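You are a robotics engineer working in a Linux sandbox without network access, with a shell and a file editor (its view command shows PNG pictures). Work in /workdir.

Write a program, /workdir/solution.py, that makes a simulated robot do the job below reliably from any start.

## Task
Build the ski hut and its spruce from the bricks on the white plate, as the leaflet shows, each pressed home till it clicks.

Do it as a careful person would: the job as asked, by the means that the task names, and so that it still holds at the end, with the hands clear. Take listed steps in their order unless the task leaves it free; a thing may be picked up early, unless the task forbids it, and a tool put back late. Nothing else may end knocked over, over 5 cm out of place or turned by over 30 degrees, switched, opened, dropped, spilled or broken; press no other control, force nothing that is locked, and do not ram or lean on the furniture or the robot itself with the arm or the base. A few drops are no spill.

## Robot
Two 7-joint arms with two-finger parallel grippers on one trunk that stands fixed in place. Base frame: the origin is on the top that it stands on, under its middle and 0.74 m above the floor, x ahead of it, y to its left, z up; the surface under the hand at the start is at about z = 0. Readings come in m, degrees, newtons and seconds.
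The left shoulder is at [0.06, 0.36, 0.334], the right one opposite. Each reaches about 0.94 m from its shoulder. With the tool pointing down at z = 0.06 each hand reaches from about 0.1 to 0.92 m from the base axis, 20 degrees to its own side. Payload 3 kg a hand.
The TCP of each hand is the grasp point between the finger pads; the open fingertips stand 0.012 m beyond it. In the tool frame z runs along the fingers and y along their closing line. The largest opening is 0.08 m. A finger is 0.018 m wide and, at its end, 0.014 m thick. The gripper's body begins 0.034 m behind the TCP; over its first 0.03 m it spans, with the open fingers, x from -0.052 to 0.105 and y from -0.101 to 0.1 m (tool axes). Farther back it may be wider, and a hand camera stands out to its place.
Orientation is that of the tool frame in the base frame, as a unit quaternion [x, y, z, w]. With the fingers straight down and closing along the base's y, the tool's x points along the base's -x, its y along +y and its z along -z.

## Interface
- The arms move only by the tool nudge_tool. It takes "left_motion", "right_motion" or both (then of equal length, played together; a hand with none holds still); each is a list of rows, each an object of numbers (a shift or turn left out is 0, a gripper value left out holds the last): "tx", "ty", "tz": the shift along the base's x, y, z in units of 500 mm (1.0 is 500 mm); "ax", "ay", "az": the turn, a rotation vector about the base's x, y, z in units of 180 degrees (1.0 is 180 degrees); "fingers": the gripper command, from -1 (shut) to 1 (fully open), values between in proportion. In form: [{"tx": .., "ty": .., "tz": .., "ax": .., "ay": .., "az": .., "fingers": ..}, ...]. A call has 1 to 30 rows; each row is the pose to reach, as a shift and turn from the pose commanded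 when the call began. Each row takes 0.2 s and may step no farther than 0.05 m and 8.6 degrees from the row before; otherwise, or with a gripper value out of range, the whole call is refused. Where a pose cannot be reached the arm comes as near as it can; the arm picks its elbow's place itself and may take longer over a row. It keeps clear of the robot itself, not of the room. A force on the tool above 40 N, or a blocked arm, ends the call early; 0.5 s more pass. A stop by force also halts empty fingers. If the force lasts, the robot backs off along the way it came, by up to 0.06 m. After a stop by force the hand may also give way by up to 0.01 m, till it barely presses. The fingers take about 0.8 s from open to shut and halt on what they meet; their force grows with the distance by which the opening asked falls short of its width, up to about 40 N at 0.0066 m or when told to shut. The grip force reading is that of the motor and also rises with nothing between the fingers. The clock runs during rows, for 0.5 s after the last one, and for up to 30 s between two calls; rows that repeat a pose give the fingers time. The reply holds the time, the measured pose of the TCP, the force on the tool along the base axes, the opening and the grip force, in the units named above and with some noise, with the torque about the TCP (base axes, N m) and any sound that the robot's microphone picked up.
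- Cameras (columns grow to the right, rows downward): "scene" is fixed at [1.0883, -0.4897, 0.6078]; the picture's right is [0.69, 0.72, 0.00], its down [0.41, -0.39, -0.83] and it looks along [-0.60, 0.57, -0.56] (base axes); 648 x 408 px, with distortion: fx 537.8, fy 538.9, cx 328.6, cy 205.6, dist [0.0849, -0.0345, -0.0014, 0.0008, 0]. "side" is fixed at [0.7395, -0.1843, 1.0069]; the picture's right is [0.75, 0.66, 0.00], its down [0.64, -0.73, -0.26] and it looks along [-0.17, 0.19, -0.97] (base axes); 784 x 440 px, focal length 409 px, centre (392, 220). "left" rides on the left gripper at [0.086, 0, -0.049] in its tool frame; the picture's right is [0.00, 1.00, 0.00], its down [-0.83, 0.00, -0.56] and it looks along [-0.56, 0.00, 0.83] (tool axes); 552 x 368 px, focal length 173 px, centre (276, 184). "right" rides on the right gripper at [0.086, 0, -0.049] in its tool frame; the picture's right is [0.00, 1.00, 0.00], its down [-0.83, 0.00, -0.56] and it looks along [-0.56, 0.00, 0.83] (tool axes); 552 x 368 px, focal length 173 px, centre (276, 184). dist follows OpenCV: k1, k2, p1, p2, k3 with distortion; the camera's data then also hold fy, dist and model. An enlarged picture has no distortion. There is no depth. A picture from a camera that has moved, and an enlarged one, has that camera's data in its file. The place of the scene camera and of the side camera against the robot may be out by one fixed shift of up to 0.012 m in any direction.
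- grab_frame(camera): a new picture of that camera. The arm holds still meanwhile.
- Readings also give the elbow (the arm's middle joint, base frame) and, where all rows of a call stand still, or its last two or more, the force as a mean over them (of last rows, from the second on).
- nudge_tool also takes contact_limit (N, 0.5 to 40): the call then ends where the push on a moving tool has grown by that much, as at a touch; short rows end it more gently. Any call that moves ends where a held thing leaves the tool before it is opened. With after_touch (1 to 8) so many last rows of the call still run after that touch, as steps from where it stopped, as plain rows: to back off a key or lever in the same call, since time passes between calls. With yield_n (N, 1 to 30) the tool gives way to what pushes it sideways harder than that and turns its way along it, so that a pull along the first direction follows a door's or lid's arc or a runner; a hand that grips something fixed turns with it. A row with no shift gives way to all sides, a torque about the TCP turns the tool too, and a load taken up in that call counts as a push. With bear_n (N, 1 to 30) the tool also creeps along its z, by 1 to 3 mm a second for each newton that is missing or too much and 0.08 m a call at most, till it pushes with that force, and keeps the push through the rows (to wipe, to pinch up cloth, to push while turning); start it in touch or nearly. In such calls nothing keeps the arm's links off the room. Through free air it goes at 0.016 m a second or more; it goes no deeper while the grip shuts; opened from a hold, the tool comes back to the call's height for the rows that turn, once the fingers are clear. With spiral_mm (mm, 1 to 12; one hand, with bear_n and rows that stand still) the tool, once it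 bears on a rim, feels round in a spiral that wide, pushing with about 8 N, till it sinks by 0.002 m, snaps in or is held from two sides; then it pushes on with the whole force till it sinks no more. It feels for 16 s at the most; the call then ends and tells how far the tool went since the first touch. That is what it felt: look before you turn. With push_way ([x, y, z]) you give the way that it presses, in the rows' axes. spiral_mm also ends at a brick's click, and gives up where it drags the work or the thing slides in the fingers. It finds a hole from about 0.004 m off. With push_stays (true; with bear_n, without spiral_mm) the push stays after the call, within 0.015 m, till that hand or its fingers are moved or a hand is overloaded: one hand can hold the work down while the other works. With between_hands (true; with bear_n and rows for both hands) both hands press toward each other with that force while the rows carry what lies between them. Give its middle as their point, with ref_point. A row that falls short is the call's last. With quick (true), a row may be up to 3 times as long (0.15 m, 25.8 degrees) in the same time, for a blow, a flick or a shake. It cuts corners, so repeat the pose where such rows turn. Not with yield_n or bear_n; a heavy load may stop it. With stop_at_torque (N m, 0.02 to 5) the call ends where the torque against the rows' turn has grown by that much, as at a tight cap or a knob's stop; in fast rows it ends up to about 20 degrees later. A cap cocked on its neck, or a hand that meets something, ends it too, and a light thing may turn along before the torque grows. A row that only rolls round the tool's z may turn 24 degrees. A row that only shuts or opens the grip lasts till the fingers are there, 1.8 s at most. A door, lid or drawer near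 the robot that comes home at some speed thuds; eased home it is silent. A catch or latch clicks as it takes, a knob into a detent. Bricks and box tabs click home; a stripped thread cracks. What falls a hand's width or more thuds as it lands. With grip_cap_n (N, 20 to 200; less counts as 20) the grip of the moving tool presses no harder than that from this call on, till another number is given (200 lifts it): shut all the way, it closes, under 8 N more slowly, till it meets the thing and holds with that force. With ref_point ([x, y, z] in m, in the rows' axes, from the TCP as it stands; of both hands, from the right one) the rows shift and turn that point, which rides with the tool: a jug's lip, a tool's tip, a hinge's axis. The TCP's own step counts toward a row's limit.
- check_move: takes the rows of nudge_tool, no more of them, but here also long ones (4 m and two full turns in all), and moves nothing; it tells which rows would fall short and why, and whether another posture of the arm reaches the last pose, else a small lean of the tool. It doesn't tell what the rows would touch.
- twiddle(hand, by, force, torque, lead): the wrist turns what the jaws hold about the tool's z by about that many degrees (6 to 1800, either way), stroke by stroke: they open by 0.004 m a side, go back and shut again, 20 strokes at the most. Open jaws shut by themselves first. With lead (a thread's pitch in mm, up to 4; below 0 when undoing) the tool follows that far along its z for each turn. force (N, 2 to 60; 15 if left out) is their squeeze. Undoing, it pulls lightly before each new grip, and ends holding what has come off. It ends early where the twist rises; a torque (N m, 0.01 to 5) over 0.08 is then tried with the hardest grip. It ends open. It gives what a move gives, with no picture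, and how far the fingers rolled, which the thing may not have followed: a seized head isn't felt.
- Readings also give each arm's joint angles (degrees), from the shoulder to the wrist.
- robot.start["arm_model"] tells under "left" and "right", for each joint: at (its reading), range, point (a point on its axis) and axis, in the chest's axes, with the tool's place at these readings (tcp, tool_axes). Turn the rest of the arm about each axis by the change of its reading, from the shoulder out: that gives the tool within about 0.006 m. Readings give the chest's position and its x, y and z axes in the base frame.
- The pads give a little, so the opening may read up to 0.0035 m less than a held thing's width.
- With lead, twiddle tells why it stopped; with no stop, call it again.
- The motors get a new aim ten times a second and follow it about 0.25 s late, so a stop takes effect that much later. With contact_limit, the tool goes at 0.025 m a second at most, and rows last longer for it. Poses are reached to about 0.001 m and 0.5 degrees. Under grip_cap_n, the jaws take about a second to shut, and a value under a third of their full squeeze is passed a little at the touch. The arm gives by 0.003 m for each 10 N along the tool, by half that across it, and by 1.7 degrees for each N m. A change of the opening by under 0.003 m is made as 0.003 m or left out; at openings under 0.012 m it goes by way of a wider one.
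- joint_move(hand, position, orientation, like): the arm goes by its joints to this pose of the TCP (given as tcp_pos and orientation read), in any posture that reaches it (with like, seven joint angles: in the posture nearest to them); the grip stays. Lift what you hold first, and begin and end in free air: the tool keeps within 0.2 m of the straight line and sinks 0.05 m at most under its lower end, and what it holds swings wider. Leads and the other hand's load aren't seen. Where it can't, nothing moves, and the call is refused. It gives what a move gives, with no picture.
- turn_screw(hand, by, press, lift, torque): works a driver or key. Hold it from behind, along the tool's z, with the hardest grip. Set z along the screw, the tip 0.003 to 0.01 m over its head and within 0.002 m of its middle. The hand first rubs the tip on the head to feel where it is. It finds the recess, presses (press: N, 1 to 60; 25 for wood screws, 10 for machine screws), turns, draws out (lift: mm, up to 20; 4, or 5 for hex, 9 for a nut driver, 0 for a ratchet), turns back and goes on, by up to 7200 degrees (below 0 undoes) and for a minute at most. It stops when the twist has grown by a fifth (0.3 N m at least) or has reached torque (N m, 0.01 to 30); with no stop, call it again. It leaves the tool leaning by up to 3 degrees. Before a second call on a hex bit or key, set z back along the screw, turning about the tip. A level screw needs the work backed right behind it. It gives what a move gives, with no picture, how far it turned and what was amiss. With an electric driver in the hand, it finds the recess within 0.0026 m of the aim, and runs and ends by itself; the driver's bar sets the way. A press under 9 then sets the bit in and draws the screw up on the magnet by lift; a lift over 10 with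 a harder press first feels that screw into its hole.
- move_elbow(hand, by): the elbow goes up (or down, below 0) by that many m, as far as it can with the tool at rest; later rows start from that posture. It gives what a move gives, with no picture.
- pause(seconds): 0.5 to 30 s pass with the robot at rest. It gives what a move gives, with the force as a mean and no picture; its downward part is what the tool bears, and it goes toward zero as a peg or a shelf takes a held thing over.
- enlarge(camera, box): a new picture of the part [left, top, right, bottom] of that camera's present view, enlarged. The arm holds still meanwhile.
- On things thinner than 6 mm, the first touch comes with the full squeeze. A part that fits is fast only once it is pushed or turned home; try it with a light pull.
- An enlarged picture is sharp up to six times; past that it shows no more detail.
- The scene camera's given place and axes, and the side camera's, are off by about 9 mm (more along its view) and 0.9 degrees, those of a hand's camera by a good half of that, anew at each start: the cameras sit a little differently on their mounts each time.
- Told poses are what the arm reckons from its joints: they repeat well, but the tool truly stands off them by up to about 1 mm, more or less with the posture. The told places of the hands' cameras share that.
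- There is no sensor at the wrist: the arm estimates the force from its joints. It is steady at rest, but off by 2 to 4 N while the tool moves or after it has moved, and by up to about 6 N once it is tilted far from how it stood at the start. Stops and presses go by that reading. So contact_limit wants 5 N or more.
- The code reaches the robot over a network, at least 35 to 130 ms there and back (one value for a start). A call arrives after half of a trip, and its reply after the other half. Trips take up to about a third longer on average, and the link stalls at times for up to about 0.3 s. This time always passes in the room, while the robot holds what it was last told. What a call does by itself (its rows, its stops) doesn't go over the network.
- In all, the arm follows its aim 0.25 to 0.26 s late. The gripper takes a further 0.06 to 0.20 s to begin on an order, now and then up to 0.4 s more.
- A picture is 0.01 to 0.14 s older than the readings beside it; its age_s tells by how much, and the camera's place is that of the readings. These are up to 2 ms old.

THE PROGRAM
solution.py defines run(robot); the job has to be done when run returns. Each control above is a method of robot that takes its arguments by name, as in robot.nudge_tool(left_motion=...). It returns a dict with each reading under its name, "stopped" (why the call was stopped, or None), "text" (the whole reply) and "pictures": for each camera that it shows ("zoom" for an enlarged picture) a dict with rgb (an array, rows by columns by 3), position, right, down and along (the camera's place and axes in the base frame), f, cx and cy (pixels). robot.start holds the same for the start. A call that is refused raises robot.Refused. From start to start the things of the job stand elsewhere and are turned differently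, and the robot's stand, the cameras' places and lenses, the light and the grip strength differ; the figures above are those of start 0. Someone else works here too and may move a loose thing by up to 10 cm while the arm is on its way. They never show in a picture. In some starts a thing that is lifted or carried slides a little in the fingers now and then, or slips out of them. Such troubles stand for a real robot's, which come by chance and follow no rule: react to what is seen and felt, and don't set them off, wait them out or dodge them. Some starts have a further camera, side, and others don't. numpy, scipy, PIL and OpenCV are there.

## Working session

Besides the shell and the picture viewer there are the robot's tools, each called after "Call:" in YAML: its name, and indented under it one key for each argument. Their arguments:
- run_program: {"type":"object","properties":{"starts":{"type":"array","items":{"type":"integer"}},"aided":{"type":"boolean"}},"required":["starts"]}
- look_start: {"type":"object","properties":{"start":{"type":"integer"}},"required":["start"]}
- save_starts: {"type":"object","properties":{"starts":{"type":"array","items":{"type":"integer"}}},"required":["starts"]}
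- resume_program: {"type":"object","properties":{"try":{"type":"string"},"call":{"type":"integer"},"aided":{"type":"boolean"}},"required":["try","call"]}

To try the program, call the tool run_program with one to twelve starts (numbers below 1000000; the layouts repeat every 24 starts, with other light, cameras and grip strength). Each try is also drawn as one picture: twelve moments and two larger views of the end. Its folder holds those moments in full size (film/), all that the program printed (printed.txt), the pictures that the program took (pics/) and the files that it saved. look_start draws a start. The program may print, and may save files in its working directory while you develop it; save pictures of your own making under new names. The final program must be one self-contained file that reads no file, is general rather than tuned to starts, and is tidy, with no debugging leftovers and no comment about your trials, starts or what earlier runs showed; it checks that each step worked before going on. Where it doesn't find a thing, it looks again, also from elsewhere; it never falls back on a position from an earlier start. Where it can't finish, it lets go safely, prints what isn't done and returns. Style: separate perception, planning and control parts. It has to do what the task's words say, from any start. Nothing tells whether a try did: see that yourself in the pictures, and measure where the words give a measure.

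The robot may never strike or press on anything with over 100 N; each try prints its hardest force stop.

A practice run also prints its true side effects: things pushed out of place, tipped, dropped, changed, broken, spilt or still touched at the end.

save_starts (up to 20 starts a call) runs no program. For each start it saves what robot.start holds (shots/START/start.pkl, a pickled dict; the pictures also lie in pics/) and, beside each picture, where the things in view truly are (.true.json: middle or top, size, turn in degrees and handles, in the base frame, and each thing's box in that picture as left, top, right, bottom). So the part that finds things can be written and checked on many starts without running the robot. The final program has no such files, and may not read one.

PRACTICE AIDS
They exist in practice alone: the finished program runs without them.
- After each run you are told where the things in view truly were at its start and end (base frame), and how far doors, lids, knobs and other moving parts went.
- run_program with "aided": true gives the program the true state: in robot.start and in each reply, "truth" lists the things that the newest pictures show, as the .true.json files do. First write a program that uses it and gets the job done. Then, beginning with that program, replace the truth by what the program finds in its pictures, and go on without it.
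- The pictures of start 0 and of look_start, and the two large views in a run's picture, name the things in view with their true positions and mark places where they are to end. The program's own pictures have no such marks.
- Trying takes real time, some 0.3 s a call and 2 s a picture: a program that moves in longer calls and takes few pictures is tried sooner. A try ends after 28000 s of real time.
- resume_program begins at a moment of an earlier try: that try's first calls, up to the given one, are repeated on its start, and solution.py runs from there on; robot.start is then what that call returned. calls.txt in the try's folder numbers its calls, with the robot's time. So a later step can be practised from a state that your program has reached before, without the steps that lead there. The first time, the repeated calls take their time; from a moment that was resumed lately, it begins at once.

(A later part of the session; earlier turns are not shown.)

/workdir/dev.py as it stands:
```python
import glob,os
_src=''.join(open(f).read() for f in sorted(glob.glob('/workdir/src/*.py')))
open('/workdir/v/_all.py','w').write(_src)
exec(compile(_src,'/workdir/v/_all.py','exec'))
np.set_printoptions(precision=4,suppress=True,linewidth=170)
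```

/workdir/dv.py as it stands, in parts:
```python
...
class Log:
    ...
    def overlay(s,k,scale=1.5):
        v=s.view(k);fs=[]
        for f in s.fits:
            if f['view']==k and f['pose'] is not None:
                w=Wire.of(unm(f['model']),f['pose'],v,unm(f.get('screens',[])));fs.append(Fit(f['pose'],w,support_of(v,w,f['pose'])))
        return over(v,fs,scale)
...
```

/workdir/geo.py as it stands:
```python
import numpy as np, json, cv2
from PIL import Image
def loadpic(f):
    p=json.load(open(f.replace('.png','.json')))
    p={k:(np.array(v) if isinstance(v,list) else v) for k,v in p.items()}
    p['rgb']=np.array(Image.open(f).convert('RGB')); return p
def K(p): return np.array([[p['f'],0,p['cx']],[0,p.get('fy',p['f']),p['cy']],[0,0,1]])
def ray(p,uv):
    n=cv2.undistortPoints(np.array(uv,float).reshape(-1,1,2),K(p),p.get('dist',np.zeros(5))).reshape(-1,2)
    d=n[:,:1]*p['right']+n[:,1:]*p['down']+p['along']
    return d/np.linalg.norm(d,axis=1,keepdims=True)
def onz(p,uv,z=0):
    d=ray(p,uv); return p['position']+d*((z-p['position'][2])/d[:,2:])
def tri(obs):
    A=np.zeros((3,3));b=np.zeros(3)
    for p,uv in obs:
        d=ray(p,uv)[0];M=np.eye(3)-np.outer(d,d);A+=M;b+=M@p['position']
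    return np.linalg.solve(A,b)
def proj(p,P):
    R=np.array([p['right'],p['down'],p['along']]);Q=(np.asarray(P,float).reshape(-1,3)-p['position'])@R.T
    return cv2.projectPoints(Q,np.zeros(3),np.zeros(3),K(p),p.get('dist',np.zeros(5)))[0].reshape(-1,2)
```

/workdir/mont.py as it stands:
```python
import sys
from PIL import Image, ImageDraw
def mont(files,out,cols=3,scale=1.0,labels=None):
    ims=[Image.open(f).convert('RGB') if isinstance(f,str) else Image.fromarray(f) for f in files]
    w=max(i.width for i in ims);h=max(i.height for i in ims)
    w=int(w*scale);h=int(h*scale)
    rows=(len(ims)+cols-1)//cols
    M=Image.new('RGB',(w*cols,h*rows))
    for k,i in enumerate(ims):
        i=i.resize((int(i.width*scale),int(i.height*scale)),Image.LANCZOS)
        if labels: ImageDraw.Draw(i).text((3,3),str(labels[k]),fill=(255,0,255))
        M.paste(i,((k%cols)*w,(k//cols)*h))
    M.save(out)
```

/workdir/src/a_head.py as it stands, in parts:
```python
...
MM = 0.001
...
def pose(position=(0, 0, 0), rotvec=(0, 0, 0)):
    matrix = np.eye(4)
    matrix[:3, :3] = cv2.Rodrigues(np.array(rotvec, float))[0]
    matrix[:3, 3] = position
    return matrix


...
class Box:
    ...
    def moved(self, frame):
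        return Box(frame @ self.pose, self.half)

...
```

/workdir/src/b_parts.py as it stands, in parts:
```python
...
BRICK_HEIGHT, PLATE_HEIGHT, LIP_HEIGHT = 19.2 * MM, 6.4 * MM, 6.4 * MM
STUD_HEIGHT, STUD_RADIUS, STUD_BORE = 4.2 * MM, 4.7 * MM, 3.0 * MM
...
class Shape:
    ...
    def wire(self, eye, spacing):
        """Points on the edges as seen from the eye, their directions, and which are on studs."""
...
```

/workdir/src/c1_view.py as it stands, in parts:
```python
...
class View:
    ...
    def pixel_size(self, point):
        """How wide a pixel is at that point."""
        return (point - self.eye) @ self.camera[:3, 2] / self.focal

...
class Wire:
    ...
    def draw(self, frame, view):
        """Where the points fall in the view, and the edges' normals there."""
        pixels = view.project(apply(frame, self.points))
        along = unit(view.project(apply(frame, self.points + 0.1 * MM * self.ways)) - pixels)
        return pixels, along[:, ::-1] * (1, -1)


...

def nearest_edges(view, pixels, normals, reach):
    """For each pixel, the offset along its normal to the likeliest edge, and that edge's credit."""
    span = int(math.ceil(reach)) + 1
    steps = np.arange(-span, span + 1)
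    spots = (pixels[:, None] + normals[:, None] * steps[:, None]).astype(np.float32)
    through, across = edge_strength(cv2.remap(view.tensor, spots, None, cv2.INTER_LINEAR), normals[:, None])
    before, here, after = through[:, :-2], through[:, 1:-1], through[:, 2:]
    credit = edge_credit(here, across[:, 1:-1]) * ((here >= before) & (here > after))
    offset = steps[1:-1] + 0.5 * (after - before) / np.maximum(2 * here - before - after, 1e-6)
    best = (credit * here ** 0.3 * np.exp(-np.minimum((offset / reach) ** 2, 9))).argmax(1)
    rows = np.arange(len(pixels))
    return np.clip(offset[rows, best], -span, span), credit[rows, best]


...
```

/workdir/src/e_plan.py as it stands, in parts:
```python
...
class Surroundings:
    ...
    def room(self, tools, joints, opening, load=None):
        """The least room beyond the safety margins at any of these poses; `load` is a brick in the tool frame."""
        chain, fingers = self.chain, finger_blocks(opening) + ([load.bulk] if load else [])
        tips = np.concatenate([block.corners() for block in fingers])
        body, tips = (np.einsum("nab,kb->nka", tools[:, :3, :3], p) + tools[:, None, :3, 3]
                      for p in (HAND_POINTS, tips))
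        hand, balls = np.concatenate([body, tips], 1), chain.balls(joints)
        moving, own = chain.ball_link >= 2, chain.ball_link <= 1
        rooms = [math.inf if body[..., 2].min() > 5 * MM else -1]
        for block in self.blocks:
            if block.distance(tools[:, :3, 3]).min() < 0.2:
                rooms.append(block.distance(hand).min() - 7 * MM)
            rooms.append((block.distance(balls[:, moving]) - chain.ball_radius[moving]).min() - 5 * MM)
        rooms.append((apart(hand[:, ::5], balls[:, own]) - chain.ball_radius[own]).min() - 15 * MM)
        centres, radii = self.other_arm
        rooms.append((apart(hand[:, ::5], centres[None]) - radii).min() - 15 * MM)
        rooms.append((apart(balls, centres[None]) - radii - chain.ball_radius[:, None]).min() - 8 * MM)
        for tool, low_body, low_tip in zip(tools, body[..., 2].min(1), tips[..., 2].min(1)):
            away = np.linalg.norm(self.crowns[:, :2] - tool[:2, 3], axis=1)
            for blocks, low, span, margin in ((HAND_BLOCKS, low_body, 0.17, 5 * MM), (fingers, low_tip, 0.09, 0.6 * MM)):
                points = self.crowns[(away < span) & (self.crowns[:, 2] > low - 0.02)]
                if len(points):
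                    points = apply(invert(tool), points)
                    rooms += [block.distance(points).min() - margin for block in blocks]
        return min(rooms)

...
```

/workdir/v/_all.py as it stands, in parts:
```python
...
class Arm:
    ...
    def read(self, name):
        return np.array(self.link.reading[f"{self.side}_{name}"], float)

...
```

```bash
cd /workdir && awk '/STATE 0/{f=1} f' runs/012_start18/notes.txt | grep -v identify | cut -c1-170 | awk '/STATE 9/{n++} n<1' | grep -v travel | head -230
```

```text
  89.3 v38 STATE 0 call 65
  89.3 v38 PLAN brown 2x4 [0.641 0.029] left seat 0 grasp (-0.00 0.00 19.70 | 180.00 0.00 180.00)   room 18 3 cpu 0.3
  99.7 v40 locate brown 2x4 1 (642.08 27.80 -0.66 | -0.01 -0.12 12.26) q 0.85 (0.75 0.94)
 104.0 v40 fingers 0 0.031 26.0 (642.30 27.70 19.80 | -179.67 -0.15 -167.71)
 107.3 v41   held brown 2x4 (0.10 -0.43 20.38 | -179.66 0.42 -179.96) q 0.64 
 107.3 v41 locate white base plate 1 (515.58 2.96 -0.13 | -0.00 -0.08 2.52) q 0.74 (0.67 0.82)
 107.3 v41     off seat (1.49 0.10 32.85 | 0.46 -0.08 -0.26)
 109.9 v42   held brown 2x4 (-0.27 -0.13 20.24 | -179.69 0.84 -179.92) q 0.76 
 109.9 v42 locate white base plate 1 (516.25 3.11 -0.43 | 0.02 -0.05 2.48) q 0.82 (0.70 0.95)
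 109.9 v42     off seat (-0.08 0.20 6.79 | -0.15 -0.60 -0.26)
 110.9 v43   held brown 2x4 (-0.35 -0.53 19.97 | -179.66 0.86 -179.94) q 0.76 
 110.9 v43 locate white base plate 1 (516.38 2.72 -0.13 | 0.03 -0.04 2.48) q 0.82 (0.70 0.94)
 110.9 v43     off seat (-0.26 0.45 6.36 | 0.01 -0.17 0.22)
 111.9 v44   held brown 2x4 (-0.27 -0.46 19.76 | -179.69 0.79 -179.93) q 0.75 
 111.9 v44 locate white base plate 1 (516.26 2.80 0.28 | -0.05 -0.07 2.53) q 0.80 (0.72 0.88)
 111.9 v44     off seat (0.26 0.32 4.96 | 0.22 0.24 -0.20)
 112.9 v45   held brown 2x4 (0.11 -0.09 20.03 | -179.75 0.77 -179.94) q 0.75 
 112.9 v45 locate white base plate 1 (515.95 2.88 -0.14 | 0.02 -0.06 2.50) q 0.80 (0.69 0.92)
 112.9 v45     off seat (-0.05 -0.18 7.02 | -0.08 -0.31 -0.15)
 113.9 v46   held brown 2x4 (-0.43 -0.50 19.77 | -179.77 0.80 -179.95) q 0.76 
 113.9 v46 locate white base plate 1 (516.32 2.67 0.05 | 0.02 -0.07 2.46) q 0.83 (0.71 0.94)
 113.9 v46     off seat (-0.36 0.11 5.68 | 0.14 0.24 0.36)
 115.1 v46 press [ 0.  0. -4.] [ 1.  -0.5 -1.4] [0.1 2.5 4.3] False None
 116.1 v46 press [-1.   0.5 -6. ] [ 0.9 -0.6 -1.6] [2.2 2.  7.1] False None
 117.1 v46 press [-1.9  1.1 -8. ] [ 0.7 -0.6 -1.7] [ 1.5  2.4 12.4] False None
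 118.1 v46 press [ -2.6   1.7 -10. ] [ 0.6 -0.5 -1.7] [ 2.5  0.5 15.6] False None
 119.1 v46 press [ -3.2   2.2 -12. ] [ 0.6 -0.5 -1.8] [ 2.2  1.3 18.5] False None
 120.1 v46 press [ -3.8   2.7 -14. ] [ 0.5 -0.5 -1.8] [ 2.9  1.6 22.5] False None
 121.2 v46 press [ -4.3   3.2 -16. ] [ 0.5 -0.4 -1.8] [ 3.5  1.4 25.6] False None
 122.2 v46 press [ -4.8   3.6 -18. ] [ 0.5 -0.4 -1.9] [ 1.3  0.9 30.4] False None
 123.2 v46 press [ -5.3   4.  -20. ] [ 0.5 -0.4 -1.9] [ 2.4  1.  34.2] False None
 124.2 v46 press [ -5.8   4.4 -22. ] [ 0.3 -0.5 -2.2] [ 0.3  2.8 39.2] False None
 126.1 v46 fingers 0.038 0.0378 0.0 (483.30 17.30 30.20 | -179.91 -1.03 -177.02)
 126.9 v47 locate brown 2x4 1 (483.22 17.49 10.00 | 0.02 -0.14 2.94) q 0.84 (0.72 0.96)
 126.9 v47 locate white base plate 1 (515.38 3.05 0.60 | -0.03 -0.06 2.97) q 0.83 (0.72 0.94)
 126.9 v47 rests (0.64 0.09 3.60 | 0.02 -0.14 -0.03)
 128.3 v47 fingers 0 0.0 20.8 (483.10 17.20 62.30 | -179.91 -1.03 -177.14)
 130.1 v47 press [ 0.  0. -4.] [ 0.  -0.2 -1.6] [-1.3  1.8  5.3] False None
 131.1 v47 press [ 0.   0.2 -6. ] [ 0.4 -0.6 -1.8] [-1.1  2.7  9. ] False None
 132.1 v47 press [-0.4  0.8 -8. ] [ 0.4 -0.6 -1.9] [-2.7  4.1 13.8] False None
 133.1 v47 press [ -0.8   1.4 -10. ] [ 0.4 -0.5 -2.1] [-2.8  2.5 17.6] False None
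 134.1 v47 press [ -1.2   1.9 -12. ] [ 0.3 -0.5 -2.5] [-4.3  3.6 21.9] False None
 135.1 v47 !! nudge_tool None ['heard: click']
 135.1 v47 press [ -1.5   2.4 -14. ] [ 0.5 -0.5 -5.2] [-1.4  0.4 19.1] True None
 136.7 v48 locate white base plate 2 (516.52 1.39 0.25 | -0.05 -0.08 2.87) q 0.71 (0.65 0.77)
 136.7 v48 STATE 1 call 111
 136.7 v48 PLAN brown 2x2 [0.501 0.125] left seat 1 grasp (0.00 0.00 19.70 | 180.00 0.00 90.00)   room 13 3 cpu 0.3
 140.4 v50 locate brown 2x2 1 (502.77 123.18 -1.04 | -0.07 0.00 -4.36) q 0.89 (0.80 0.97)
 144.8 v50 fingers 0 0.0307 25.9 (502.60 124.10 20.10 | 179.99 0.16 85.38)
 148.1 v51   held brown 2x2 (-1.33 -0.03 20.77 | -179.48 0.03 89.80) q 0.63 
 148.1 v51 locate white base plate 2 (516.30 1.83 -0.10 | -0.15 -0.07 2.95) q 0.69 (0.66 0.72)
 148.1 v51     off seat (-0.04 -1.67 39.33 | 0.36 -0.03 0.16)
 150.6 v52   held brown 2x2 (-1.05 -0.12 20.33 | 179.25 0.09 89.89) q 0.67 
 150.6 v52 locate white base plate 2 (516.43 1.78 -0.03 | -0.17 -0.05 2.94) q 0.79 (0.77 0.81)
 150.6 v52     off seat (-0.29 -1.20 6.61 | -1.39 0.09 0.16)
 151.8 v53   held brown 2x2 (-1.22 -0.17 19.99 | 179.77 0.11 90.03) q 0.69 
 151.8 v53 locate white base plate 2 (516.52 1.66 0.71 | -0.21 -0.08 2.87) q 0.78 (0.75 0.81)
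 151.8 v53     off seat (-0.04 -0.29 5.68 | 0.66 -0.05 -0.47)
 152.8 v54   held brown 2x2 (-0.54 -0.07 20.30 | 179.88 0.16 89.96) q 0.73 
 152.8 v54 locate white base plate 2 (516.61 2.10 -0.14 | -0.15 -0.08 2.86) q 0.78 (0.77 0.78)
 152.8 v54     off seat (-0.05 0.05 6.74 | 0.20 -0.33 0.10)
 154.7 v54 press [ 0.  0. -4.] [ 0.3  0.2 -3.4] [-0.5  0.1  3.1] False None
 155.8 v54 press [-0.3 -0.2 -6. ] [ 0.3  0.3 -3.7] [0.1 1.6 7.1] False None
 156.9 v54 press [-0.6 -0.5 -8. ] [ 0.2  0.2 -4.6] [-1.1  3.1 11.1] False None
 157.9 v54 press [ -0.8  -0.7 -10. ] [ 0.2 -0.1 -6. ] [-0.2  3.  11.3] False None
 158.9 v54 !! nudge_tool None ['heard: click']
 158.9 v54 press [ -1.   -0.6 -12. ] [ 0.4 -0.4 -6.7] [-1.4  3.7 13.9] True None
 160.7 v54 fingers 0.0377 0.0378 0.1 (470.00 -15.80 26.20 | 180.00 -0.16 92.92)
 161.5 v55 locate white base plate 3 (517.51 2.24 0.08 | -0.19 -0.14 2.99) q 0.79 (0.71 0.86)
 161.5 v55 STATE 2 call 137
 161.5 v55 PLAN yellow 2x2 [ 0.352 -0.033] left seat 2 grasp (0.00 -0.00 26.70 | 180.00 0.00 -0.00) hover  room 134 0 cpu 0.2
 167.8 v57 locate yellow 2x2 1 (352.61 -33.73 -0.89 | 0.00 0.04 -3.82) q 0.91 (0.86 0.96)
 171.9 v57 fingers 0 0.0304 25.6 (352.80 -33.40 26.80 | 179.77 0.11 -3.90)
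 176.7 v58   held yellow 2x2 (-0.16 0.06 27.29 | -179.74 0.55 -0.13) q 0.65 
 176.7 v58 locate white base plate 3 (517.06 2.40 -0.16 | -0.08 0.04 2.92) q 0.77 (0.74 0.80)
 176.7 v58     off seat (1.13 0.68 41.37 | 0.49 -0.67 0.18)
 179.1 v59   held yellow 2x2 (-0.16 0.10 26.94 | -179.67 0.03 -0.14) q 0.79 
 179.1 v59 locate white base plate 3 (517.48 2.21 0.09 | -0.04 -0.01 2.93) q 0.77 (0.76 0.79)
 179.1 v59     off seat (1.41 -2.02 9.47 | -0.11 0.44 0.07)
 180.1 v60   held yellow 2x2 (-0.28 0.11 27.16 | -179.73 0.02 -0.17) q 0.78 
 180.1 v60 locate white base plate 3 (516.92 2.42 -0.21 | -0.08 -0.00 3.01) q 0.76 (0.75 0.76)
 180.1 v60     off seat (0.45 -0.60 9.64 | 0.40 0.32 0.03)
 181.2 v61   held yellow 2x2 (-0.35 0.01 27.05 | -179.74 0.06 -0.15) q 0.79 
 181.2 v61 locate white base plate 3 (517.07 2.91 0.19 | -0.11 -0.00 3.02) q 0.76 (0.73 0.79)
 181.2 v61     off seat (-0.15 0.44 10.27 | 0.14 -0.28 -0.01)
 182.7 v61 fingers 0.0374 0.0375 0.1 (502.00 -13.40 43.80 | 179.88 -0.11 2.98)
 183.5 v62 locate yellow 2x2 1 (501.69 -14.94 9.93 | 0.03 0.05 3.54) q 0.77 (0.70 0.83)
 183.5 v62 locate white base plate 3 (517.14 2.44 0.12 | -0.12 -0.01 3.02) q 0.78 (0.77 0.79)
 183.5 v62 rests (-0.35 -0.54 3.53 | 0.03 0.05 0.52)
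 184.9 v62 fingers 0 0.0 19.7 (502.20 -13.40 75.00 | 179.88 -0.11 2.98)
 186.7 v62 press [ 0.  0. -4.] [ 0.5 -0.4 -1.9] [-0.5  1.5  4.4] False None
 187.7 v62 press [-0.5  0.4 -6. ] [ 0.5 -0.3 -2.2] [-0.9  0.5  7.6] False None
 188.7 v62 press [-1.   0.7 -8. ] [ 0.8  0.  -3.7] [-2.3  1.4  9.9] False None
 189.7 v62 press [ -1.8   0.7 -10. ] [ 0.3 -0.1 -4.8] [0.2 1.9 8.9] False None
 190.8 v62 !! nudge_tool None ['heard: click']
 190.8 v62 press [ -2.1   0.8 -12. ] [ 0.4 -0.2 -5.3] [-0.3  2.8 12.4] True None
 192.4 v63 locate white base plate 4 (518.16 0.72 0.14 | -0.06 0.02 3.16) q 0.78 (0.77 0.80)
 192.4 v63 STATE 3 call 169
 192.4 v63 PLAN brown 2x4 [ 0.665 -0.137] left seat 4 grasp (0.00 -0.00 19.70 | 180.00 0.00 -0.00)   room 22 3 cpu 0.6
 195.0 v65 locate brown 2x4 1 (664.41 -138.51 -0.71 | -0.01 0.06 13.26) q 0.85 (0.76 0.93)
 199.8 v65 fingers 0 0.0307 25.6 (664.40 -138.80 20.10 | 179.90 0.13 13.33)
 204.5 v66   held brown 2x4 (-0.21 -0.26 20.03 | -179.87 -0.22 -0.21) q 0.61 
 204.5 v66   held brown 2x4 (-0.21 -0.26 20.03 | -179.87 -0.22 -0.21) q 0.61 SLID cpu 0.2
 204.5 v66 locate white base plate 4 (517.99 0.36 -0.01 | -0.08 -0.15 3.16) q 0.73 (0.68 0.77)
 204.5 v66     off seat (0.89 -0.63 31.09 | 0.29 -0.11 -0.20)
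 207.3 v67   held brown 2x4 (0.01 -0.47 20.04 | -179.91 -0.30 -0.22) q 0.73 
 207.3 v67 locate white base plate 4 (517.71 0.64 0.08 | -0.07 -0.03 3.20) q 0.72 (0.71 0.74)
 207.3 v67     off seat (0.15 -0.28 6.48 | -0.16 0.22 -0.23)
 208.6 v67 press [ 0.  0. -4.] [ 0.4 -0.3 -3. ] [0.4 2.4 3.6] False None
 209.6 v67 press [-0.4  0.3 -6. ] [ 0.4 -0.3 -3. ] [0.9 2.9 6.4] False None
 210.6 v67 press [-0.8  0.6 -8. ] [ 0.4 -0.3 -3.2] [-0.7  4.5 11. ] False None
 211.6 v67 press [ -1.2   0.9 -10. ] [ 0.4 -0.3 -3.4] [ 0.4  4.3 14.4] False None
 212.6 v67 press [ -1.6   1.2 -12. ] [ 0.  -0.3 -3.6] [-1.2  5.8 18.9] False None
 213.6 v67 press [ -1.6   1.5 -14. ] [-0.1 -0.3 -3.8] [-0.3  3.4 22. ] False None
 214.6 v67 !! nudge_tool None ['heard: click']
 214.6 v67 press [ -1.5   1.8 -16. ] [ 0.  -0.5 -6.4] [ 0.   3.5 22.2] True None
 216.7 v67 fingers 0.0377 0.0378 0.0 (502.20 -1.30 45.20 | 179.83 -0.16 92.76)
 217.5 v68 locate white base plate 5 (518.07 -0.15 0.91 | -0.08 -0.15 2.92) q 0.72 (0.68 0.76)
 217.5 v68 STATE 4 call 193
 217.5 v68 PLAN brown 2x4 [0.24  0.211] right relay to [0.39 0.03] grasp (-0.00 0.00 19.70 | 180.00 0.00 180.00)   room 16 29 cpu 0.5
 230.9 v70 locate brown 2x4 1 (242.07 211.48 -0.77 | 0.01 -0.15 27.80) q 0.93 (0.91 0.94)
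 235.6 v70 fingers 0 0.031 26.2 (241.90 211.00 19.60 | -179.86 0.56 -151.87)
 244.1 v71 fingers 0.045 0.045 0.2 (390.30 30.10 19.90 | -179.64 0.03 -152.34)
 245.2 v72 STATE 5 call 213
 245.2 v72 PLAN brown 2x4 [0.39  0.031] right seat 3 grasp (-0.00 -0.00 19.70 | -180.00 0.00 -90.00)   room 10 7 cpu 0.2
 251.9 v74 locate brown 2x4 1 (389.76 30.40 -0.89 | 0.05 0.05 27.53) q 0.95 (0.92 0.99)
 256.6 v74 fingers 0 0.0629 26.3 (390.20 29.80 19.40 | -179.84 -0.04 -62.67)
 262.6 v75   held brown 2x4 (-0.67 -0.45 19.96 | 179.56 -0.28 -90.15) q 0.72 
 262.6 v75 locate white base plate 5 (517.52 1.13 -0.21 | 0.01 -0.15 2.95) q 0.75 (0.70 0.81)
 262.6 v75     off seat (-1.11 -0.21 39.95 | -0.56 0.17 -0.17)
 265.1 v76   held brown 2x4 (-0.55 -0.39 19.64 | -179.98 -0.22 -90.17) q 0.84 
 265.1 v76 locate white base plate 5 (516.98 1.12 -0.06 | -0.02 -0.02 2.89) q 0.90 (0.84 0.96)
 265.1 v76     off seat (-0.35 1.39 5.42 | 0.47 -0.14 -0.09)
 266.1 v77   held brown 2x4 (-0.21 -0.34 19.77 | -180.00 -0.20 -90.08) q 0.86 
 266.1 v77 locate white base plate 5 (517.25 0.99 -0.04 | -0.00 -0.04 2.88) q 0.88 (0.83 0.94)
 266.1 v77     off seat (0.29 0.03 6.77 | -0.00 0.09 -0.05)
 267.5 v77 press [ 0.  0. -4.] [ 0.   0.4 -3. ] [ 0.7 -0.6  2.8] False None
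 268.5 v77 press [ 0.  -0.4 -6. ] [ 0.   0.3 -3.4] [0.7 1.  6.9] False None
 269.5 v77 press [ 0.  -0.7 -8. ] [ 0.   0.3 -3.5] [0.  0.1 9. ] False None
 270.5 v77 press [  0.  -1. -10.] [ 0.1  0.2 -3.9] [-1.8 -1.5 14. ] False None
 271.5 v77 press [ -0.1  -1.2 -12. ] [ 0.1  0.1 -4. ] [-2.1 -0.2 17.9] False None
 272.5 v77 press [ -0.2  -1.3 -14. ] [ 0.   0.  -6.2] [-3.4 -0.5 16.6] False None
 273.5 v77 !! nudge_tool None ['heard: click']
 273.5 v77 press [ -0.2  -1.3 -16. ] [ 0.4  0.  -6.9] [-4.3 -1.5 20.9] True None
 275.3 v77 fingers 0.0699 0.0698 0.1 (470.10 -1.40 45.20 | 179.77 0.01 2.64)
 276.1 v78 locate white base plate 6 (517.32 1.03 -0.49 | 0.07 -0.17 2.48) q 0.82 (0.81 0.82)
 276.1 v78 STATE 6 call 243
 276.1 v78 PLAN red slope [ 0.191 -0.078] left seat 6 grasp (-6.00 -0.00 19.70 | 180.00 0.00 -0.00)   room 37 3 cpu 0.4
 290.9 v80 locate red slope 1 (191.36 -78.10 -1.25 | 0.00 -0.02 10.28) q 0.87 (0.77 0.96)
 295.2 v80 fingers 0 0.031 25.9 (185.40 -78.80 19.70 | -179.99 0.11 10.44)
 300.2 v81   held red slope (6.51 0.35 20.28 | 179.97 1.37 0.23) q 0.62 
 300.2 v81 locate white base plate 6 (517.86 0.43 0.07 | -0.04 -0.11 2.39) q 0.66 (0.65 0.68)
 300.2 v81     off seat (-0.41 -0.49 31.64 | -0.03 -1.37 -0.09)
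 303.5 v82   held red slope (6.86 0.49 20.24 | 179.95 1.77 0.28) q 0.72 
 303.5 v82 locate white base plate 6 (518.05 0.17 -0.16 | 0.01 -0.08 2.36) q 0.61 (0.65 0.57)
 303.5 v82     off seat (-0.07 0.74 6.63 | 0.10 -0.17 -0.12)
 304.5 v83   held red slope (6.89 0.17 19.84 | 179.91 1.77 0.31) q 0.73 
 304.5 v83 locate white base plate 6 (517.96 0.43 0.15 | -0.03 -0.05 2.40) q 0.60 (0.62 0.58)
 304.5 v83     off seat (0.20 -0.70 5.53 | 0.05 -0.17 -0.20)
 305.6 v84   held red slope (7.05 0.26 20.00 | 179.90 1.74 0.33) q 0.70 
 305.6 v84 locate white base plate 6 (518.14 0.37 -0.05 | -0.01 -0.07 2.37) q 0.62 (0.64 0.60)
 305.6 v84     off seat (-0.62 -0.28 6.86 | 0.04 -0.14 -0.19)
 306.7 v85   held red slope (6.88 0.54 19.92 | 179.93 1.77 0.30) q 0.77 
 306.7 v85 locate white base plate 6 (518.14 0.09 -0.07 | -0.01 -0.08 2.39) q 0.63 (0.64 0.62)
 306.7 v85     off seat (0.80 0.83 6.44 | -0.38 0.07 0.30)
 307.7 v86   held red slope (6.84 0.31 20.17 | 179.94 1.77 0.28) q 0.74 
 307.7 v86 locate white base plate 6 (518.15 0.47 -0.25 | 0.04 -0.07 2.42) q 0.60 (0.63 0.57)
 307.7 v86     off seat (-0.45 -0.50 6.36 | 0.21 0.18 -0.17)
 309.8 v86 press [ 0.  0. -4.] [ 0.6  0.1 -2.6] [-0.8  2.4  4.2] False None
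 310.8 v86 press [-0.6 -0.1 -6. ] [ 0.6  0.1 -2.8] [0.2 2.5 6.1] False None
 311.8 v86 press [-1.2 -0.2 -8. ] [ 0.8 -0.2 -3.6] [-0.1  5.1 10.4] False None
 312.9 v86 press [ -2.   0. -10.] [ 0.5 -0.1 -4.6] [ 0.8  3.4 10.4] False None
 313.9 v86 press [ -2.5   0.1 -12. ] [ 0.6 -0.4 -5.7] [ 2.6  2.3 11.6] False None
 314.9 v86 !! nudge_tool None ['heard: click']
 314.9 v86 press [ -3.1   0.5 -14. ] [ 0.6 -0.3 -6.1] [ 4.1  1.5 14.6] True None
 316.7 v86 fingers 0.038 0.0378 0.2 (495.50 15.40 64.60 | -179.84 1.83 2.98)
 317.5 v87 locate white base plate 7 (518.62 -0.20 -0.01 | -0.01 -0.12 2.84) q 0.68 (0.71 0.65)
 317.5 v87 STATE 7 call 280
 317.5 v87 PLAN red slope [ 0.198 -0.22 ] left seat 5 grasp (-6.00 -0.00 19.70 | 180.00 0.00 -0.00)   room 10 3 cpu 0.2
 322.7 v89 locate red slope 1 (197.73 -220.54 -0.91 | -0.00 -0.01 -6.06) q 0.88 (0.81 0.96)
 326.8 v89 fingers 0 0.031 26.2 (192.20 -219.70 19.90 | -180.00 0.00 -6.31)
 336.6 v90   held red slope (5.80 -0.47 20.28 | -179.99 0.97 -0.33) q 0.58 
 336.6 v90   held red slope (5.80 -0.47 20.28 | -179.99 0.97 -0.33) q 0.58 SLID cpu 0.2
 336.6 v90 locate white base plate 7 (519.35 -0.13 -1.24 | 0.11 -0.03 3.28) q 0.54 (0.48 0.60)
 336.6 v90     off seat (-0.40 0.31 40.26 | -0.22 -0.96 0.03)
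 339.2 v91   held red slope (6.14 -0.17 19.53 | -179.98 0.22 -0.35) q 0.65 
 339.2 v91 locate white base plate 7 (519.20 -0.49 -0.21 | 0.03 0.03 2.99) q 0.60 (0.46 0.75)
 339.2 v91     off seat (1.97 0.28 6.56 | -0.17 0.93 0.34)
 340.3 v92   held red slope (6.28 -0.51 19.71 | -180.00 0.02 -0.34) q 0.66 
 340.3 v92 locate white base plate 7 (519.16 -0.56 -0.42 | 0.00 -0.02 3.09) q 0.55 (0.44 0.66)
 340.3 v92     off seat (0.58 0.36 6.32 | 0.11 -0.14 0.11)
 341.4 v93   held red slope (6.42 -0.40 19.72 | -179.97 -0.31 -0.41) q 0.67 
 341.4 v93 locate white base plate 7 (519.01 -0.50 -0.17 | 0.01 -0.02 3.11) q 0.57 (0.47 0.68)
 341.4 v93     off seat (-0.14 -0.40 5.74 | -0.20 0.43 -0.06)
 342.6 v93 press [ 0.  0. -4.] [-0.1 -0.2 -2.1] [-0.8  2.8  5.5] False None
 343.6 v93 press [ 0.1  0.2 -6. ] [ 0.3 -0.3 -2.6] [-2.7  2.  10. ] False None
 344.7 v93 press [-0.2  0.5 -8. ] [ 0.2 -0.2 -3.5] [-1.1  0.8 10. ] False None
 345.7 v93 !! nudge_tool None ['heard: click']
 345.7 v93 press [ -0.4   0.7 -10. ] [ 0.3  0.  -5.5] [-1.3  1.  12.7] True None
 348.1 v93 fingers 0.038 0.0378 0.1 (477.10 14.10 64.60 | 179.89 0.12 -177.36)
 348.9 v94 locate white base plate 8 (520.55 -1.29 -0.26 | 0.08 -0.12 3.25) q 0.61 (0.53 0.69)
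 348.9 v94 STATE 8 call 309
 348.9 v94 PLAN red slope [0.815 0.129] left seat 8 grasp (-6.00 0.00 26.70 | 180.00 0.00 180.00) hover  room 36 0 cpu 0.2
 354.2 v96 locate red slope 1 (816.52 127.17 -1.24 | -0.01 -0.12 -25.43) q 0.85 (0.77 0.94)
 358.9 v96 fingers 0 0.0304 26.4 (810.90 129.50 26.60 | -179.78 0.05 154.59)
 364.6 v97   held red slope (-6.38 -0.39 27.09 | -179.78 -0.85 179.96) q 0.65 
 364.6 v97 locate white base plate 8 (519.93 -1.47 -0.18 | -0.06 -0.01 3.12) q 0.63 (0.58 0.67)
 364.6 v97     off seat (1.33 -0.39 42.46 | 0.46 1.07 0.13)
 367.0 v98   held red slope (-5.75 -0.25 26.99 | -179.76 -0.73 179.96) q 0.75 
 367.0 v98 locate white base plate 8 (519.82 -1.42 -0.04 | -0.05 0.03 3.06) q 0.56 (0.51 0.62)
 367.0 v98     off seat (-1.04 -2.32 9.95 | -0.01 -0.18 0.18)
 368.1 v99   held red slope (-6.10 -0.16 27.03 | -179.82 -0.85 179.87) q 0.75 
 368.1 v99 locate white base plate 8 (520.10 -0.89 0.04 | -0.05 0.02 3.01) q 0.56 (0.48 0.64)
 368.1 v99     off seat (-0.37 -0.68 9.73 | 0.04 -0.06 -0.14)
 369.1 v100   held red slope (-5.80 -0.19 27.15 | -179.82 -0.89 179.84) q 0.72 
 369.1 v100 locate white base plate 8 (519.99 -0.62 -0.05 | -0.02 0.02 2.95) q 0.55 (0.47 0.62)
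 369.1 v100     off seat (0.00 -0.03 9.69 | 0.04 -0.03 -0.04)
 370.5 v100 fingers 0.0374 0.0375 0.0 (498.70 -17.50 81.50 | -179.75 0.91 -176.79)
 371.3 v101 locate red slope 1 (504.65 -17.67 47.67 | 0.02 -0.00 2.93) q 0.62 (0.78 0.45)
 371.3 v101 locate white base plate 8 (520.26 -0.89 -0.13 | -0.10 -0.02 3.02) q 0.63 (0.58 0.68)
 371.3 v101 rests (-0.47 0.06 2.87 | 0.02 -0.00 -0.08)
 372.8 v101 fingers 0 0.0 19.9 (498.70 -17.00 112.80 | -179.75 0.91 -176.79)
 374.6 v101 press [ 0.  0. -4.] [ 0.5  0.  -1.8] [0.3 2.2 6. ] False None
 375.6 v101 press [-0.5  0.  -6. ] [ 0.3  0.  -2. ] [0.2 2.1 8.4] False None
 376.6 v101 press [-0.8  0.  -8. ] [-0.4 -0.3 -4.5] [-1.6  2.6 10.1] False None
 377.6 v101 !! nudge_tool None ['heard: click']
 377.6 v101 press [ -0.4   0.3 -10. ] [ 0.6 -0.1 -4.9] [-2.   1.6 12. ] True None
 379.2 v102 locate white base plate 9 (520.26 -0.90 -0.28 | -0.08 -0.06 3.00) q 0.61 (0.58 0.64)
```

```bash
cd /workdir && awk '/STATE 9/{f=1} f' runs/012_start18/notes.txt | cut -c1-170 | head -60; python -c "
from PIL import Image
im=Image.open('runs/012_start18/film.png');print(im.size)"
```

```text
 379.2 v102 STATE 9 call 341
 379.2 v102 PLAN red slope [0.322 0.162] right relay to [0.39 0.03] grasp (-1.94 -0.07 15.47 | -179.52 11.97 -40.24)  askew room 16 14 cpu 4.3
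 388.9 v102 travel left [0.4  0.48 0.42] 0 q [0, -38, -16, 140, -10, 77, -10] want [-19, -36, 0, 140, 0, 76, -19]
 395.5 v102 travel right [0.323 0.157 0.075] 121 q [41, 30, 20, 125, 2, 21, -65] want [63, 28, 0, 124, 26, 23, -81]
 395.5 v104 locate red slope 1 (323.03 163.06 -1.12 | 0.04 -0.10 -18.58) q 0.94 (0.92 0.96)
 399.9 v104 fingers 0 0.0434 26.1 (321.10 163.30 15.10 | -179.38 11.70 -59.20)
 408.2 v104 travel right [0.386 0.033 0.075] -14 q [79, 23, -26, 138, -6, 17, 75] want [50, 21, 0, 136, -32, 21, 93]
 411.5 v105 fingers 0.0574 0.0573 0.0 (391.70 30.90 15.30 | -179.46 11.98 166.42)
 412.6 v106 identify [0.391 0.031] red slope (390.36 31.37 0.00 | 0.00 0.00 -153.56) q 0.92 cpu 0.1
 412.6 v106 STATE 10 call 361
 412.6 v106 PLAN red slope [0.39  0.031] right seat 7 grasp (-6.00 -0.00 26.70 | 180.00 0.00 -0.00) hover  room 9 0 cpu 0.1
 417.1 v106 travel right [0.396 0.034 0.087] 26 q [57, 20, -7, 133, 6, 26, 19] want [50, 20, 0, 134, 0, 26, 23]
 417.1 v108 locate red slope 1 (389.75 31.65 -1.28 | 0.00 -0.00 -153.64) q 0.94 (0.90 0.97)
 421.2 v108 fingers 0 0.0304 26.0 (395.40 34.80 26.20 | 179.97 -0.11 -153.51)
 424.5 v108 travel right [ 0.479 -0.019  0.113] 3 q [52, 20, -12, 129, 8, 31, 31] want [39, 19, 0, 129, 0, 31, 36]
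 424.5 v109   held red slope (7.33 0.41 26.76 | -179.98 0.07 0.21) q 0.66 
 424.5 v109 locate white base plate 9 (519.30 0.08 -0.64 | -0.02 -0.04 2.82) q 0.63 (0.58 0.68)
 424.5 v109     off seat (-0.76 0.29 42.64 | -0.09 0.28 -0.04)
 427.3 v110   held red slope (7.31 0.52 26.65 | -179.96 -0.20 0.17) q 0.77 
 427.3 v110 locate white base plate 9 (519.76 0.45 -0.47 | -0.09 -0.07 2.95) q 0.65 (0.59 0.71)
 427.3 v110     off seat (2.56 2.54 9.64 | 0.03 0.08 -0.14)
 428.4 v111   held red slope (7.32 0.59 26.60 | -179.97 0.56 0.21) q 0.81 
 428.4 v111 locate white base plate 9 (520.06 0.44 -0.53 | -0.06 0.13 2.95) q 0.63 (0.49 0.78)
 428.4 v111     off seat (0.05 0.09 9.84 | 0.02 -0.67 -0.19)
 430.1 v111 fingers 0.0374 0.0375 0.0 (480.20 -18.60 80.60 | 179.66 0.12 -177.14)
 431.1 v112 locate red slope 1 (473.34 -17.44 47.92 | -0.01 0.00 -178.26) q 0.78 (0.83 0.73)
 431.1 v112 locate white base plate 9 (520.31 1.45 -0.48 | -0.03 0.05 2.87) q 0.70 (0.64 0.77)
 431.1 v112 rests (-0.15 0.51 3.12 | -0.01 0.00 -1.12)
 432.6 v112 fingers 0 0.0 20.4 (480.10 -18.60 112.50 | 179.66 0.12 -177.14)
 434.4 v112 press [ 0.  0. -4.] [-0.1  0.2 -2.3] [-1.4 -0.7  5.8] False None
 435.4 v112 press [ 0.1 -0.2 -6. ] [-0.1  0.2 -2.6] [-1.6  0.1  8.2] False None
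 436.4 v112 press [ 0.2 -0.4 -8. ] [-0.2  0.1 -3. ] [-3.4 -0.8 11.1] False None
 437.4 v112 press [  0.4  -0.5 -10. ] [ 0.1  0.2 -4.9] [-3.1 -1.6 11.7] False None
 438.4 v112 press [  0.3  -0.7 -12. ] [ 0.1  0.2 -5. ] [-4.8 -2.9 16.9] False None
 439.5 v112 press [  0.2  -0.9 -14. ] [ 0.3  0.2 -5. ] [-4.9 -1.7 20.7] False None
 440.5 v112 press [ -0.1  -1.1 -16. ] [ 0.3  0.2 -5. ] [-6.8 -3.  25.5] False None
 441.6 v112 press [ -0.4  -1.3 -18. ] [ 0.3  0.3 -5.1] [-8.2 -4.4 30.4] False None
 442.6 v112 press [ -0.7  -1.6 -20. ] [ 0.3  0.2 -5.1] [-6.3 -3.7 33.5] False None
 443.6 v112 press [ -1.   -1.8 -22. ] [ 0.3  0.3 -5.1] [-7.9 -5.  38.3] False None
 444.4 v112 !! nudge_tool None ['heard: click']
 445.2 v112 HINDERED the red slope hasn't clicked
 447.0 v113 locate white base plate 9 (520.36 0.04 -0.77 | -0.01 0.03 3.17) q 0.61 (0.52 0.70)
 447.0 v115 locate white base plate 9 (520.45 0.10 -0.62 | -0.02 -0.00 3.23) q 0.61 (0.54 0.68)
 447.0 v115 locate white base plate 9 (521.89 3.55 0.14 | 0.02 0.03 8.78) q 0.20 (0.14 0.25)
 447.0 v115 locate white base plate 9 (520.29 0.10 -0.60 | 0.02 0.14 -176.78) q 0.33 (0.22 0.44)
 447.0 v115 locate white base plate 9 (514.27 -4.35 -0.04 | -0.03 -0.01 -8.66) q 0.13 (0.12 0.15)
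 447.0 v117 identify [ 0.748 -0.468] None  q 0.00 cpu 0.4
 447.0 v118 identify [ 0.673 -0.573] None  q 0.00 cpu 0.4
 447.0 v119 identify [ 0.648 -0.573] None  q 0.00 cpu 0.4
 447.0 v120 identify [ 0.72  -0.573] None  q 0.00 cpu 0.4
 447.0 v121 identify [ 0.76  -0.488] None  q 0.00 cpu 0.4
 447.0 v122 identify [ 0.695 -0.57 ] None  q 0.00 cpu 0.4
 447.0 v123 identify [ 0.623 -0.573] None  q 0.00 cpu 0.4
 447.0 v124 identify [ 0.598 -0.573] None  q 0.00 cpu 0.3
 447.0 v125 identify [ 0.745 -0.573] None  q 0.00 cpu 0.4
 447.0 v126 identify [ 0.85  -0.425] None  q 0.00 cpu 0.4
 456.0 v126 travel right [ 0.62 -0.06  0.38] 25 q [41, 32, -20, 65, 10, 104, -2] want [28, 31, 0, 65, 1, 104, 3]
 456.0 v128 identify [ 0.918 -0.594] None  q 0.00 cpu 0.4
 460.0 v128 travel right [ 0.25 -0.1   0.38] 90 q [63, -31, -2, 140, -11, 89, -26] want [60, -31, 0, 140, -10, 89, -28]
 460.0 v130 identify [ 0.639 -0.052] brown round (637.27 -53.16 0.00 | 0.00 0.00 85.84) q 0.73 cpu 0.4
(1280, 1000)
```

```bash
cd /workdir && python - <<'E'
import sys; sys.path.insert(0,'/workdir')
from dv import *
L=Log('012_start18')
a=np.vstack([np.hstack([L.overlay(i,1.5) for i in r]) for r in ((93,100),(111,112))])
Image.fromarray(a).save('/workdir/v/a.png')
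E
```

```text
(no output)
```

View /workdir/v/a.png

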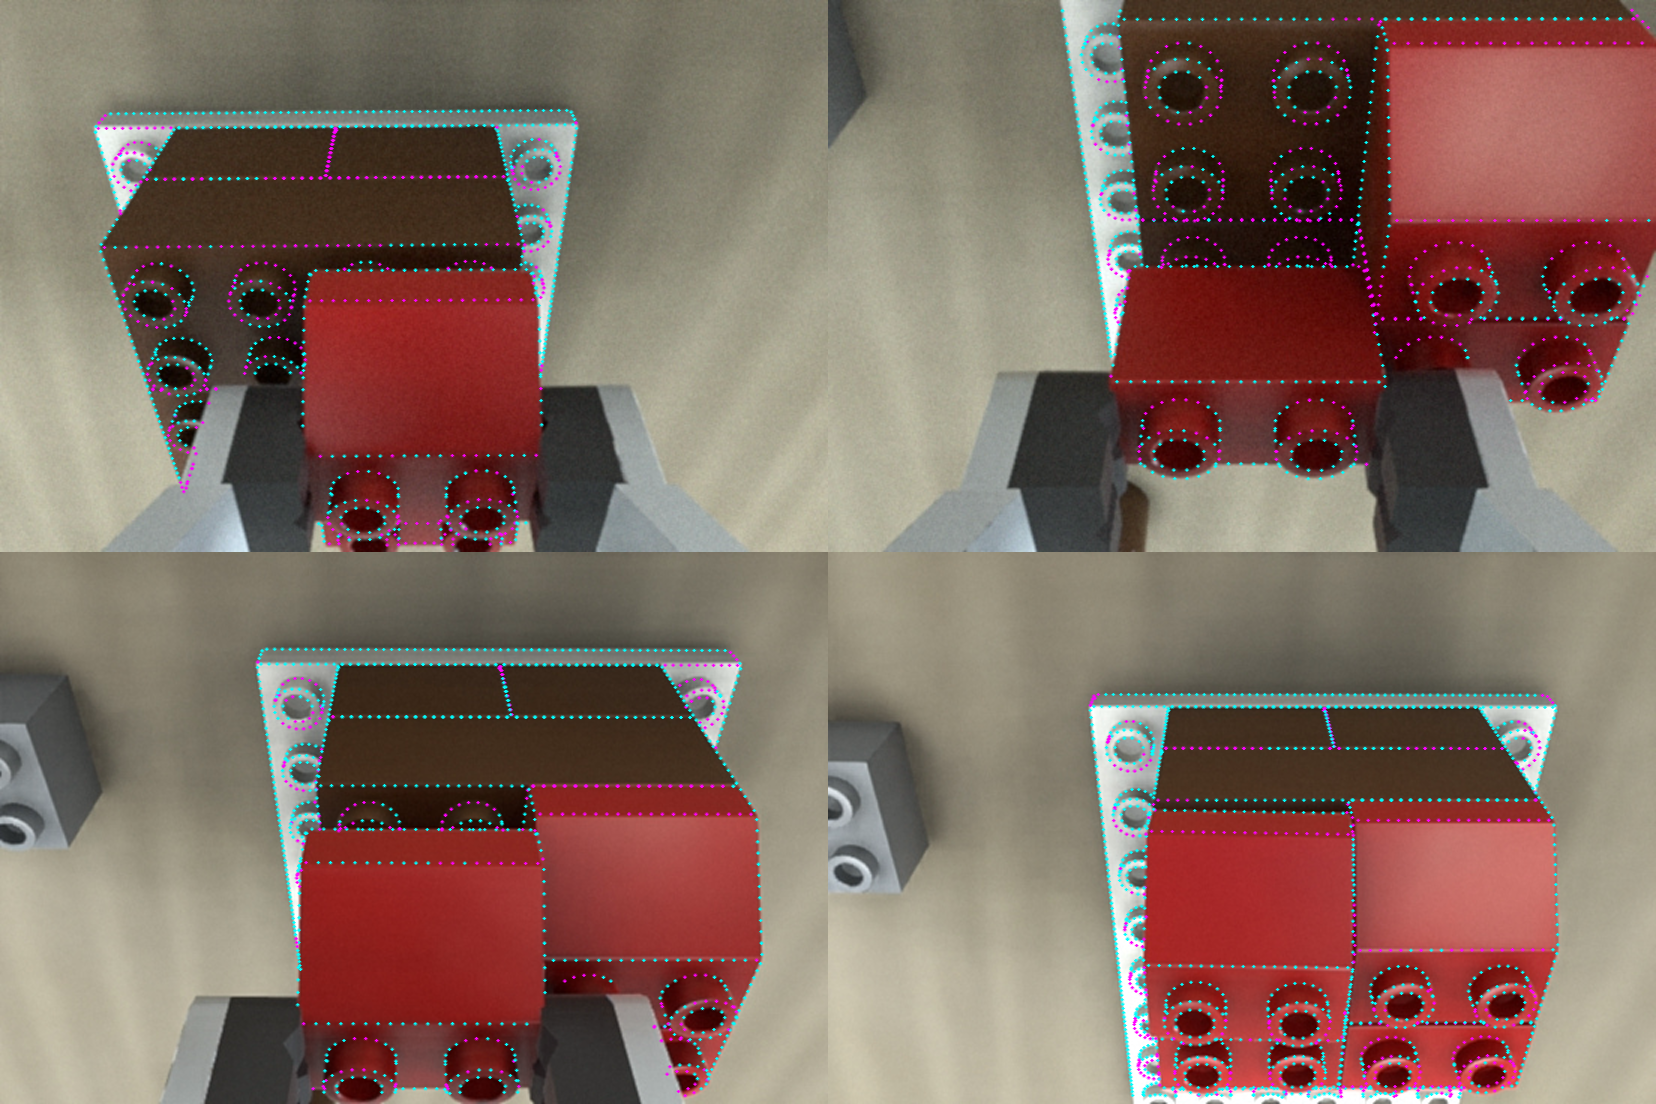

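```bash
cd /workdir && cat > t_dims.py <<'E'
import os;os.environ['OMP_NUM_THREADS']='1'
import sys,glob,pickle,re,numpy as np,cv2
src=''.join(open(f).read() for f in sorted(glob.glob('/workdir/src/[a-d]*.py')))
d=pickle.load(open('runs/012_start18/log.pkl','rb'))
fits=[f for f in d['fits'] if f['pose'] is not None and f['q']>0.55 and f['view']<113 and f['view']>39]
fits=[f for k,f in enumerate(fits)]
print(len(fits))
def env(p):
    s=re.sub(r'BRICK_HEIGHT, PLATE_HEIGHT, LIP_HEIGHT = .*',f"BRICK_HEIGHT, PLATE_HEIGHT, LIP_HEIGHT = 19.2*MM,6.4*MM,{p['lip']}*MM",src)
    s=re.sub(r'STUD_HEIGHT, STUD_RADIUS, STUD_BORE = .*',f"STUD_HEIGHT, STUD_RADIUS, STUD_BORE = {p['sh']}*MM,{p['sr']}*MM,{p['sb']}*MM",s)
    s=re.sub(r'PLAY = 0\.\d+ \* MM',f"PLAY = {p['play']}*MM",s)
    g={};exec(s,g);return g
views={}
def score(p):
    g=env(p);SH={s.name:s for s in (g['BASE'],)+g['SHAPES']}
    unm=lambda m:[g['Box'](q,c) if n=='box' else g['Brick'](SH[n],c,q) for n,c,q in m]
    tot=[];zs=[]
    for f in fits[::2]:
        e=d['views'][f['view']]
        v=g['View'](cv2.imdecode(e['jpg'],1),e['camera'],e['focal'],e['centre'],[b.moved(e['tool']) for b in g['finger_blocks'](e['opening'])+g['HAND_BLOCKS'][:1]])
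        if f['view'] in views: v._tensor=views[f['view']]
        views[f['view']]=v.tensor
        r=g['refine'](v,unm(f['model']),f['pose'],unm(f.get('screens',[])),np.array([.002,.002,.002,.003,.003,.01]),reaches=(0.6,0.45,0.35,0.3))
        off,cr=g['nearest_edges'](v,*r.wire.draw(r.pose,v),3)
        mm=off*v.pixel_size(r.pose[:3,3])*1e3
        tot.append((cr*np.exp(-(mm/0.25)**2)).mean())
        if abs(f['pose'][2,3])<0.003: zs.append((len(f['model'])==1 and f['model'][0][0]!='base plate',r.pose[2,3]*1e3))
    zs=np.array(zs)
    return np.mean(tot),zs[zs[:,0]==1,1].mean(),zs[zs[:,0]==0,1].mean()
p=dict(lip=6.4,sh=4.2,sr=4.7,sb=3.0,play=0.1)
best=score(p);print(p,best)
for rnd in range(2):
  for k,vals in dict(lip=(5.0,5.4,5.8,6.0,6.8,7.2),play=(0.05,0.15,0.2,0.3),sh=(3.9,4.0,4.1,4.3,4.4,4.5),sr=(4.5,4.6,4.8,4.9),sb=(2.7,2.85,3.15,3.3)).items():
    out=[]
    for v in vals:
        q=dict(p);q[k]=v;s=score(q);out.append((v,round(s[0],4)))
        if s[0]>best[0]: best,pb=s,q
    try: p=pb
    except NameError: pass
    print(k,out,p,np.round(best,3),flush=True)
E
timeout 560 python t_dims.py
```

```text
101
{'lip': 6.4, 'sh': 4.2, 'sr': 4.7, 'sb': 3.0, 'play': 0.1} (np.float64(0.4467836180694183), np.float64(-0.9441572982652946), np.float64(-0.06862150917572368))
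lip [(5.0, np.float64(0.4443)), (5.4, np.float64(0.445)), (5.8, np.float64(0.4454)), (6.0, np.float64(0.4456)), (6.8, np.float64(0.4542)), (7.2, np.float64(0.4531))] {'lip': 6.8, 'sh': 4.2, 'sr': 4.7, 'sb': 3.0, 'play': 0.1} [ 0.454 -0.951 -0.074]
play [(0.05, np.float64(0.4459)), (0.15, np.float64(0.4597)), (0.2, np.float64(0.4624)), (0.3, np.float64(0.4588))] {'lip': 6.8, 'sh': 4.2, 'sr': 4.7, 'sb': 3.0, 'play': 0.2} [ 0.462 -0.567  0.095]
sh [(3.9, np.float64(0.4528)), (4.0, np.float64(0.4644)), (4.1, np.float64(0.4659)), (4.3, np.float64(0.4504)), (4.4, np.float64(0.4328)), (4.5, np.float64(0.4114))] {'lip': 6.8, 'sh': 4.1, 'sr': 4.7, 'sb': 3.0, 'play': 0.2} [ 0.466 -0.504  0.124]
sr [(4.5, np.float64(0.4406)), (4.6, np.float64(0.465)), (4.8, np.float64(0.4381)), (4.9, np.float64(0.4028))] {'lip': 6.8, 'sh': 4.1, 'sr': 4.7, 'sb': 3.0, 'play': 0.2} [ 0.466 -0.504  0.124]
sb [(2.7, np.float64(0.4623)), (2.85, np.float64(0.4827)), (3.15, np.float64(0.4332)), (3.3, np.float64(0.4105))] {'lip': 6.8, 'sh': 4.1, 'sr': 4.7, 'sb': 2.85, 'play': 0.2} [ 0.483 -0.427  0.15 ]
lip [(5.0, np.float64(0.4709)), (5.4, np.float64(0.4724)), (5.8, np.float64(0.4732)), (6.0, np.float64(0.4733)), (6.8, np.float64(0.4827)), (7.2, np.float64(0.482))] {'lip': 6.8, 'sh': 4.1, 'sr': 4.7, 'sb': 2.85, 'play': 0.2} [ 0.483 -0.427  0.15 ]
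play [(0.05, np.float64(0.4578)), (0.15, np.float64(0.4772)), (0.2, np.float64(0.4827)), (0.3, np.float64(0.4861))] {'lip': 6.8, 'sh': 4.1, 'sr': 4.7, 'sb': 2.85, 'play': 0.3} [ 0.486 -0.03   0.299]
sh [(3.9, np.float64(0.4814)), (4.0, np.float64(0.4894)), (4.1, np.float64(0.4861)), (4.3, np.float64(0.4617)), (4.4, np.float64(0.4407)), (4.5, np.float64(0.4179))] {'lip': 6.8, 'sh': 4.0, 'sr': 4.7, 'sb': 2.85, 'play': 0.3} [0.489 0.025 0.34 ]
sr [(4.5, np.float64(0.4625)), (4.6, np.float64(0.4885)), (4.8, np.float64(0.4617)), (4.9, np.float64(0.4233))] {'lip': 6.8, 'sh': 4.0, 'sr': 4.7, 'sb': 2.85, 'play': 0.3} [0.489 0.025 0.34 ]
sb [(2.7, np.float64(0.4692)), (2.85, np.float64(0.4894)), (3.15, np.float64(0.4341)), (3.3, np.float64(0.4126))] {'lip': 6.8, 'sh': 4.0, 'sr': 4.7, 'sb': 2.85, 'play': 0.3} [0.489 0.025 0.34 ]
```

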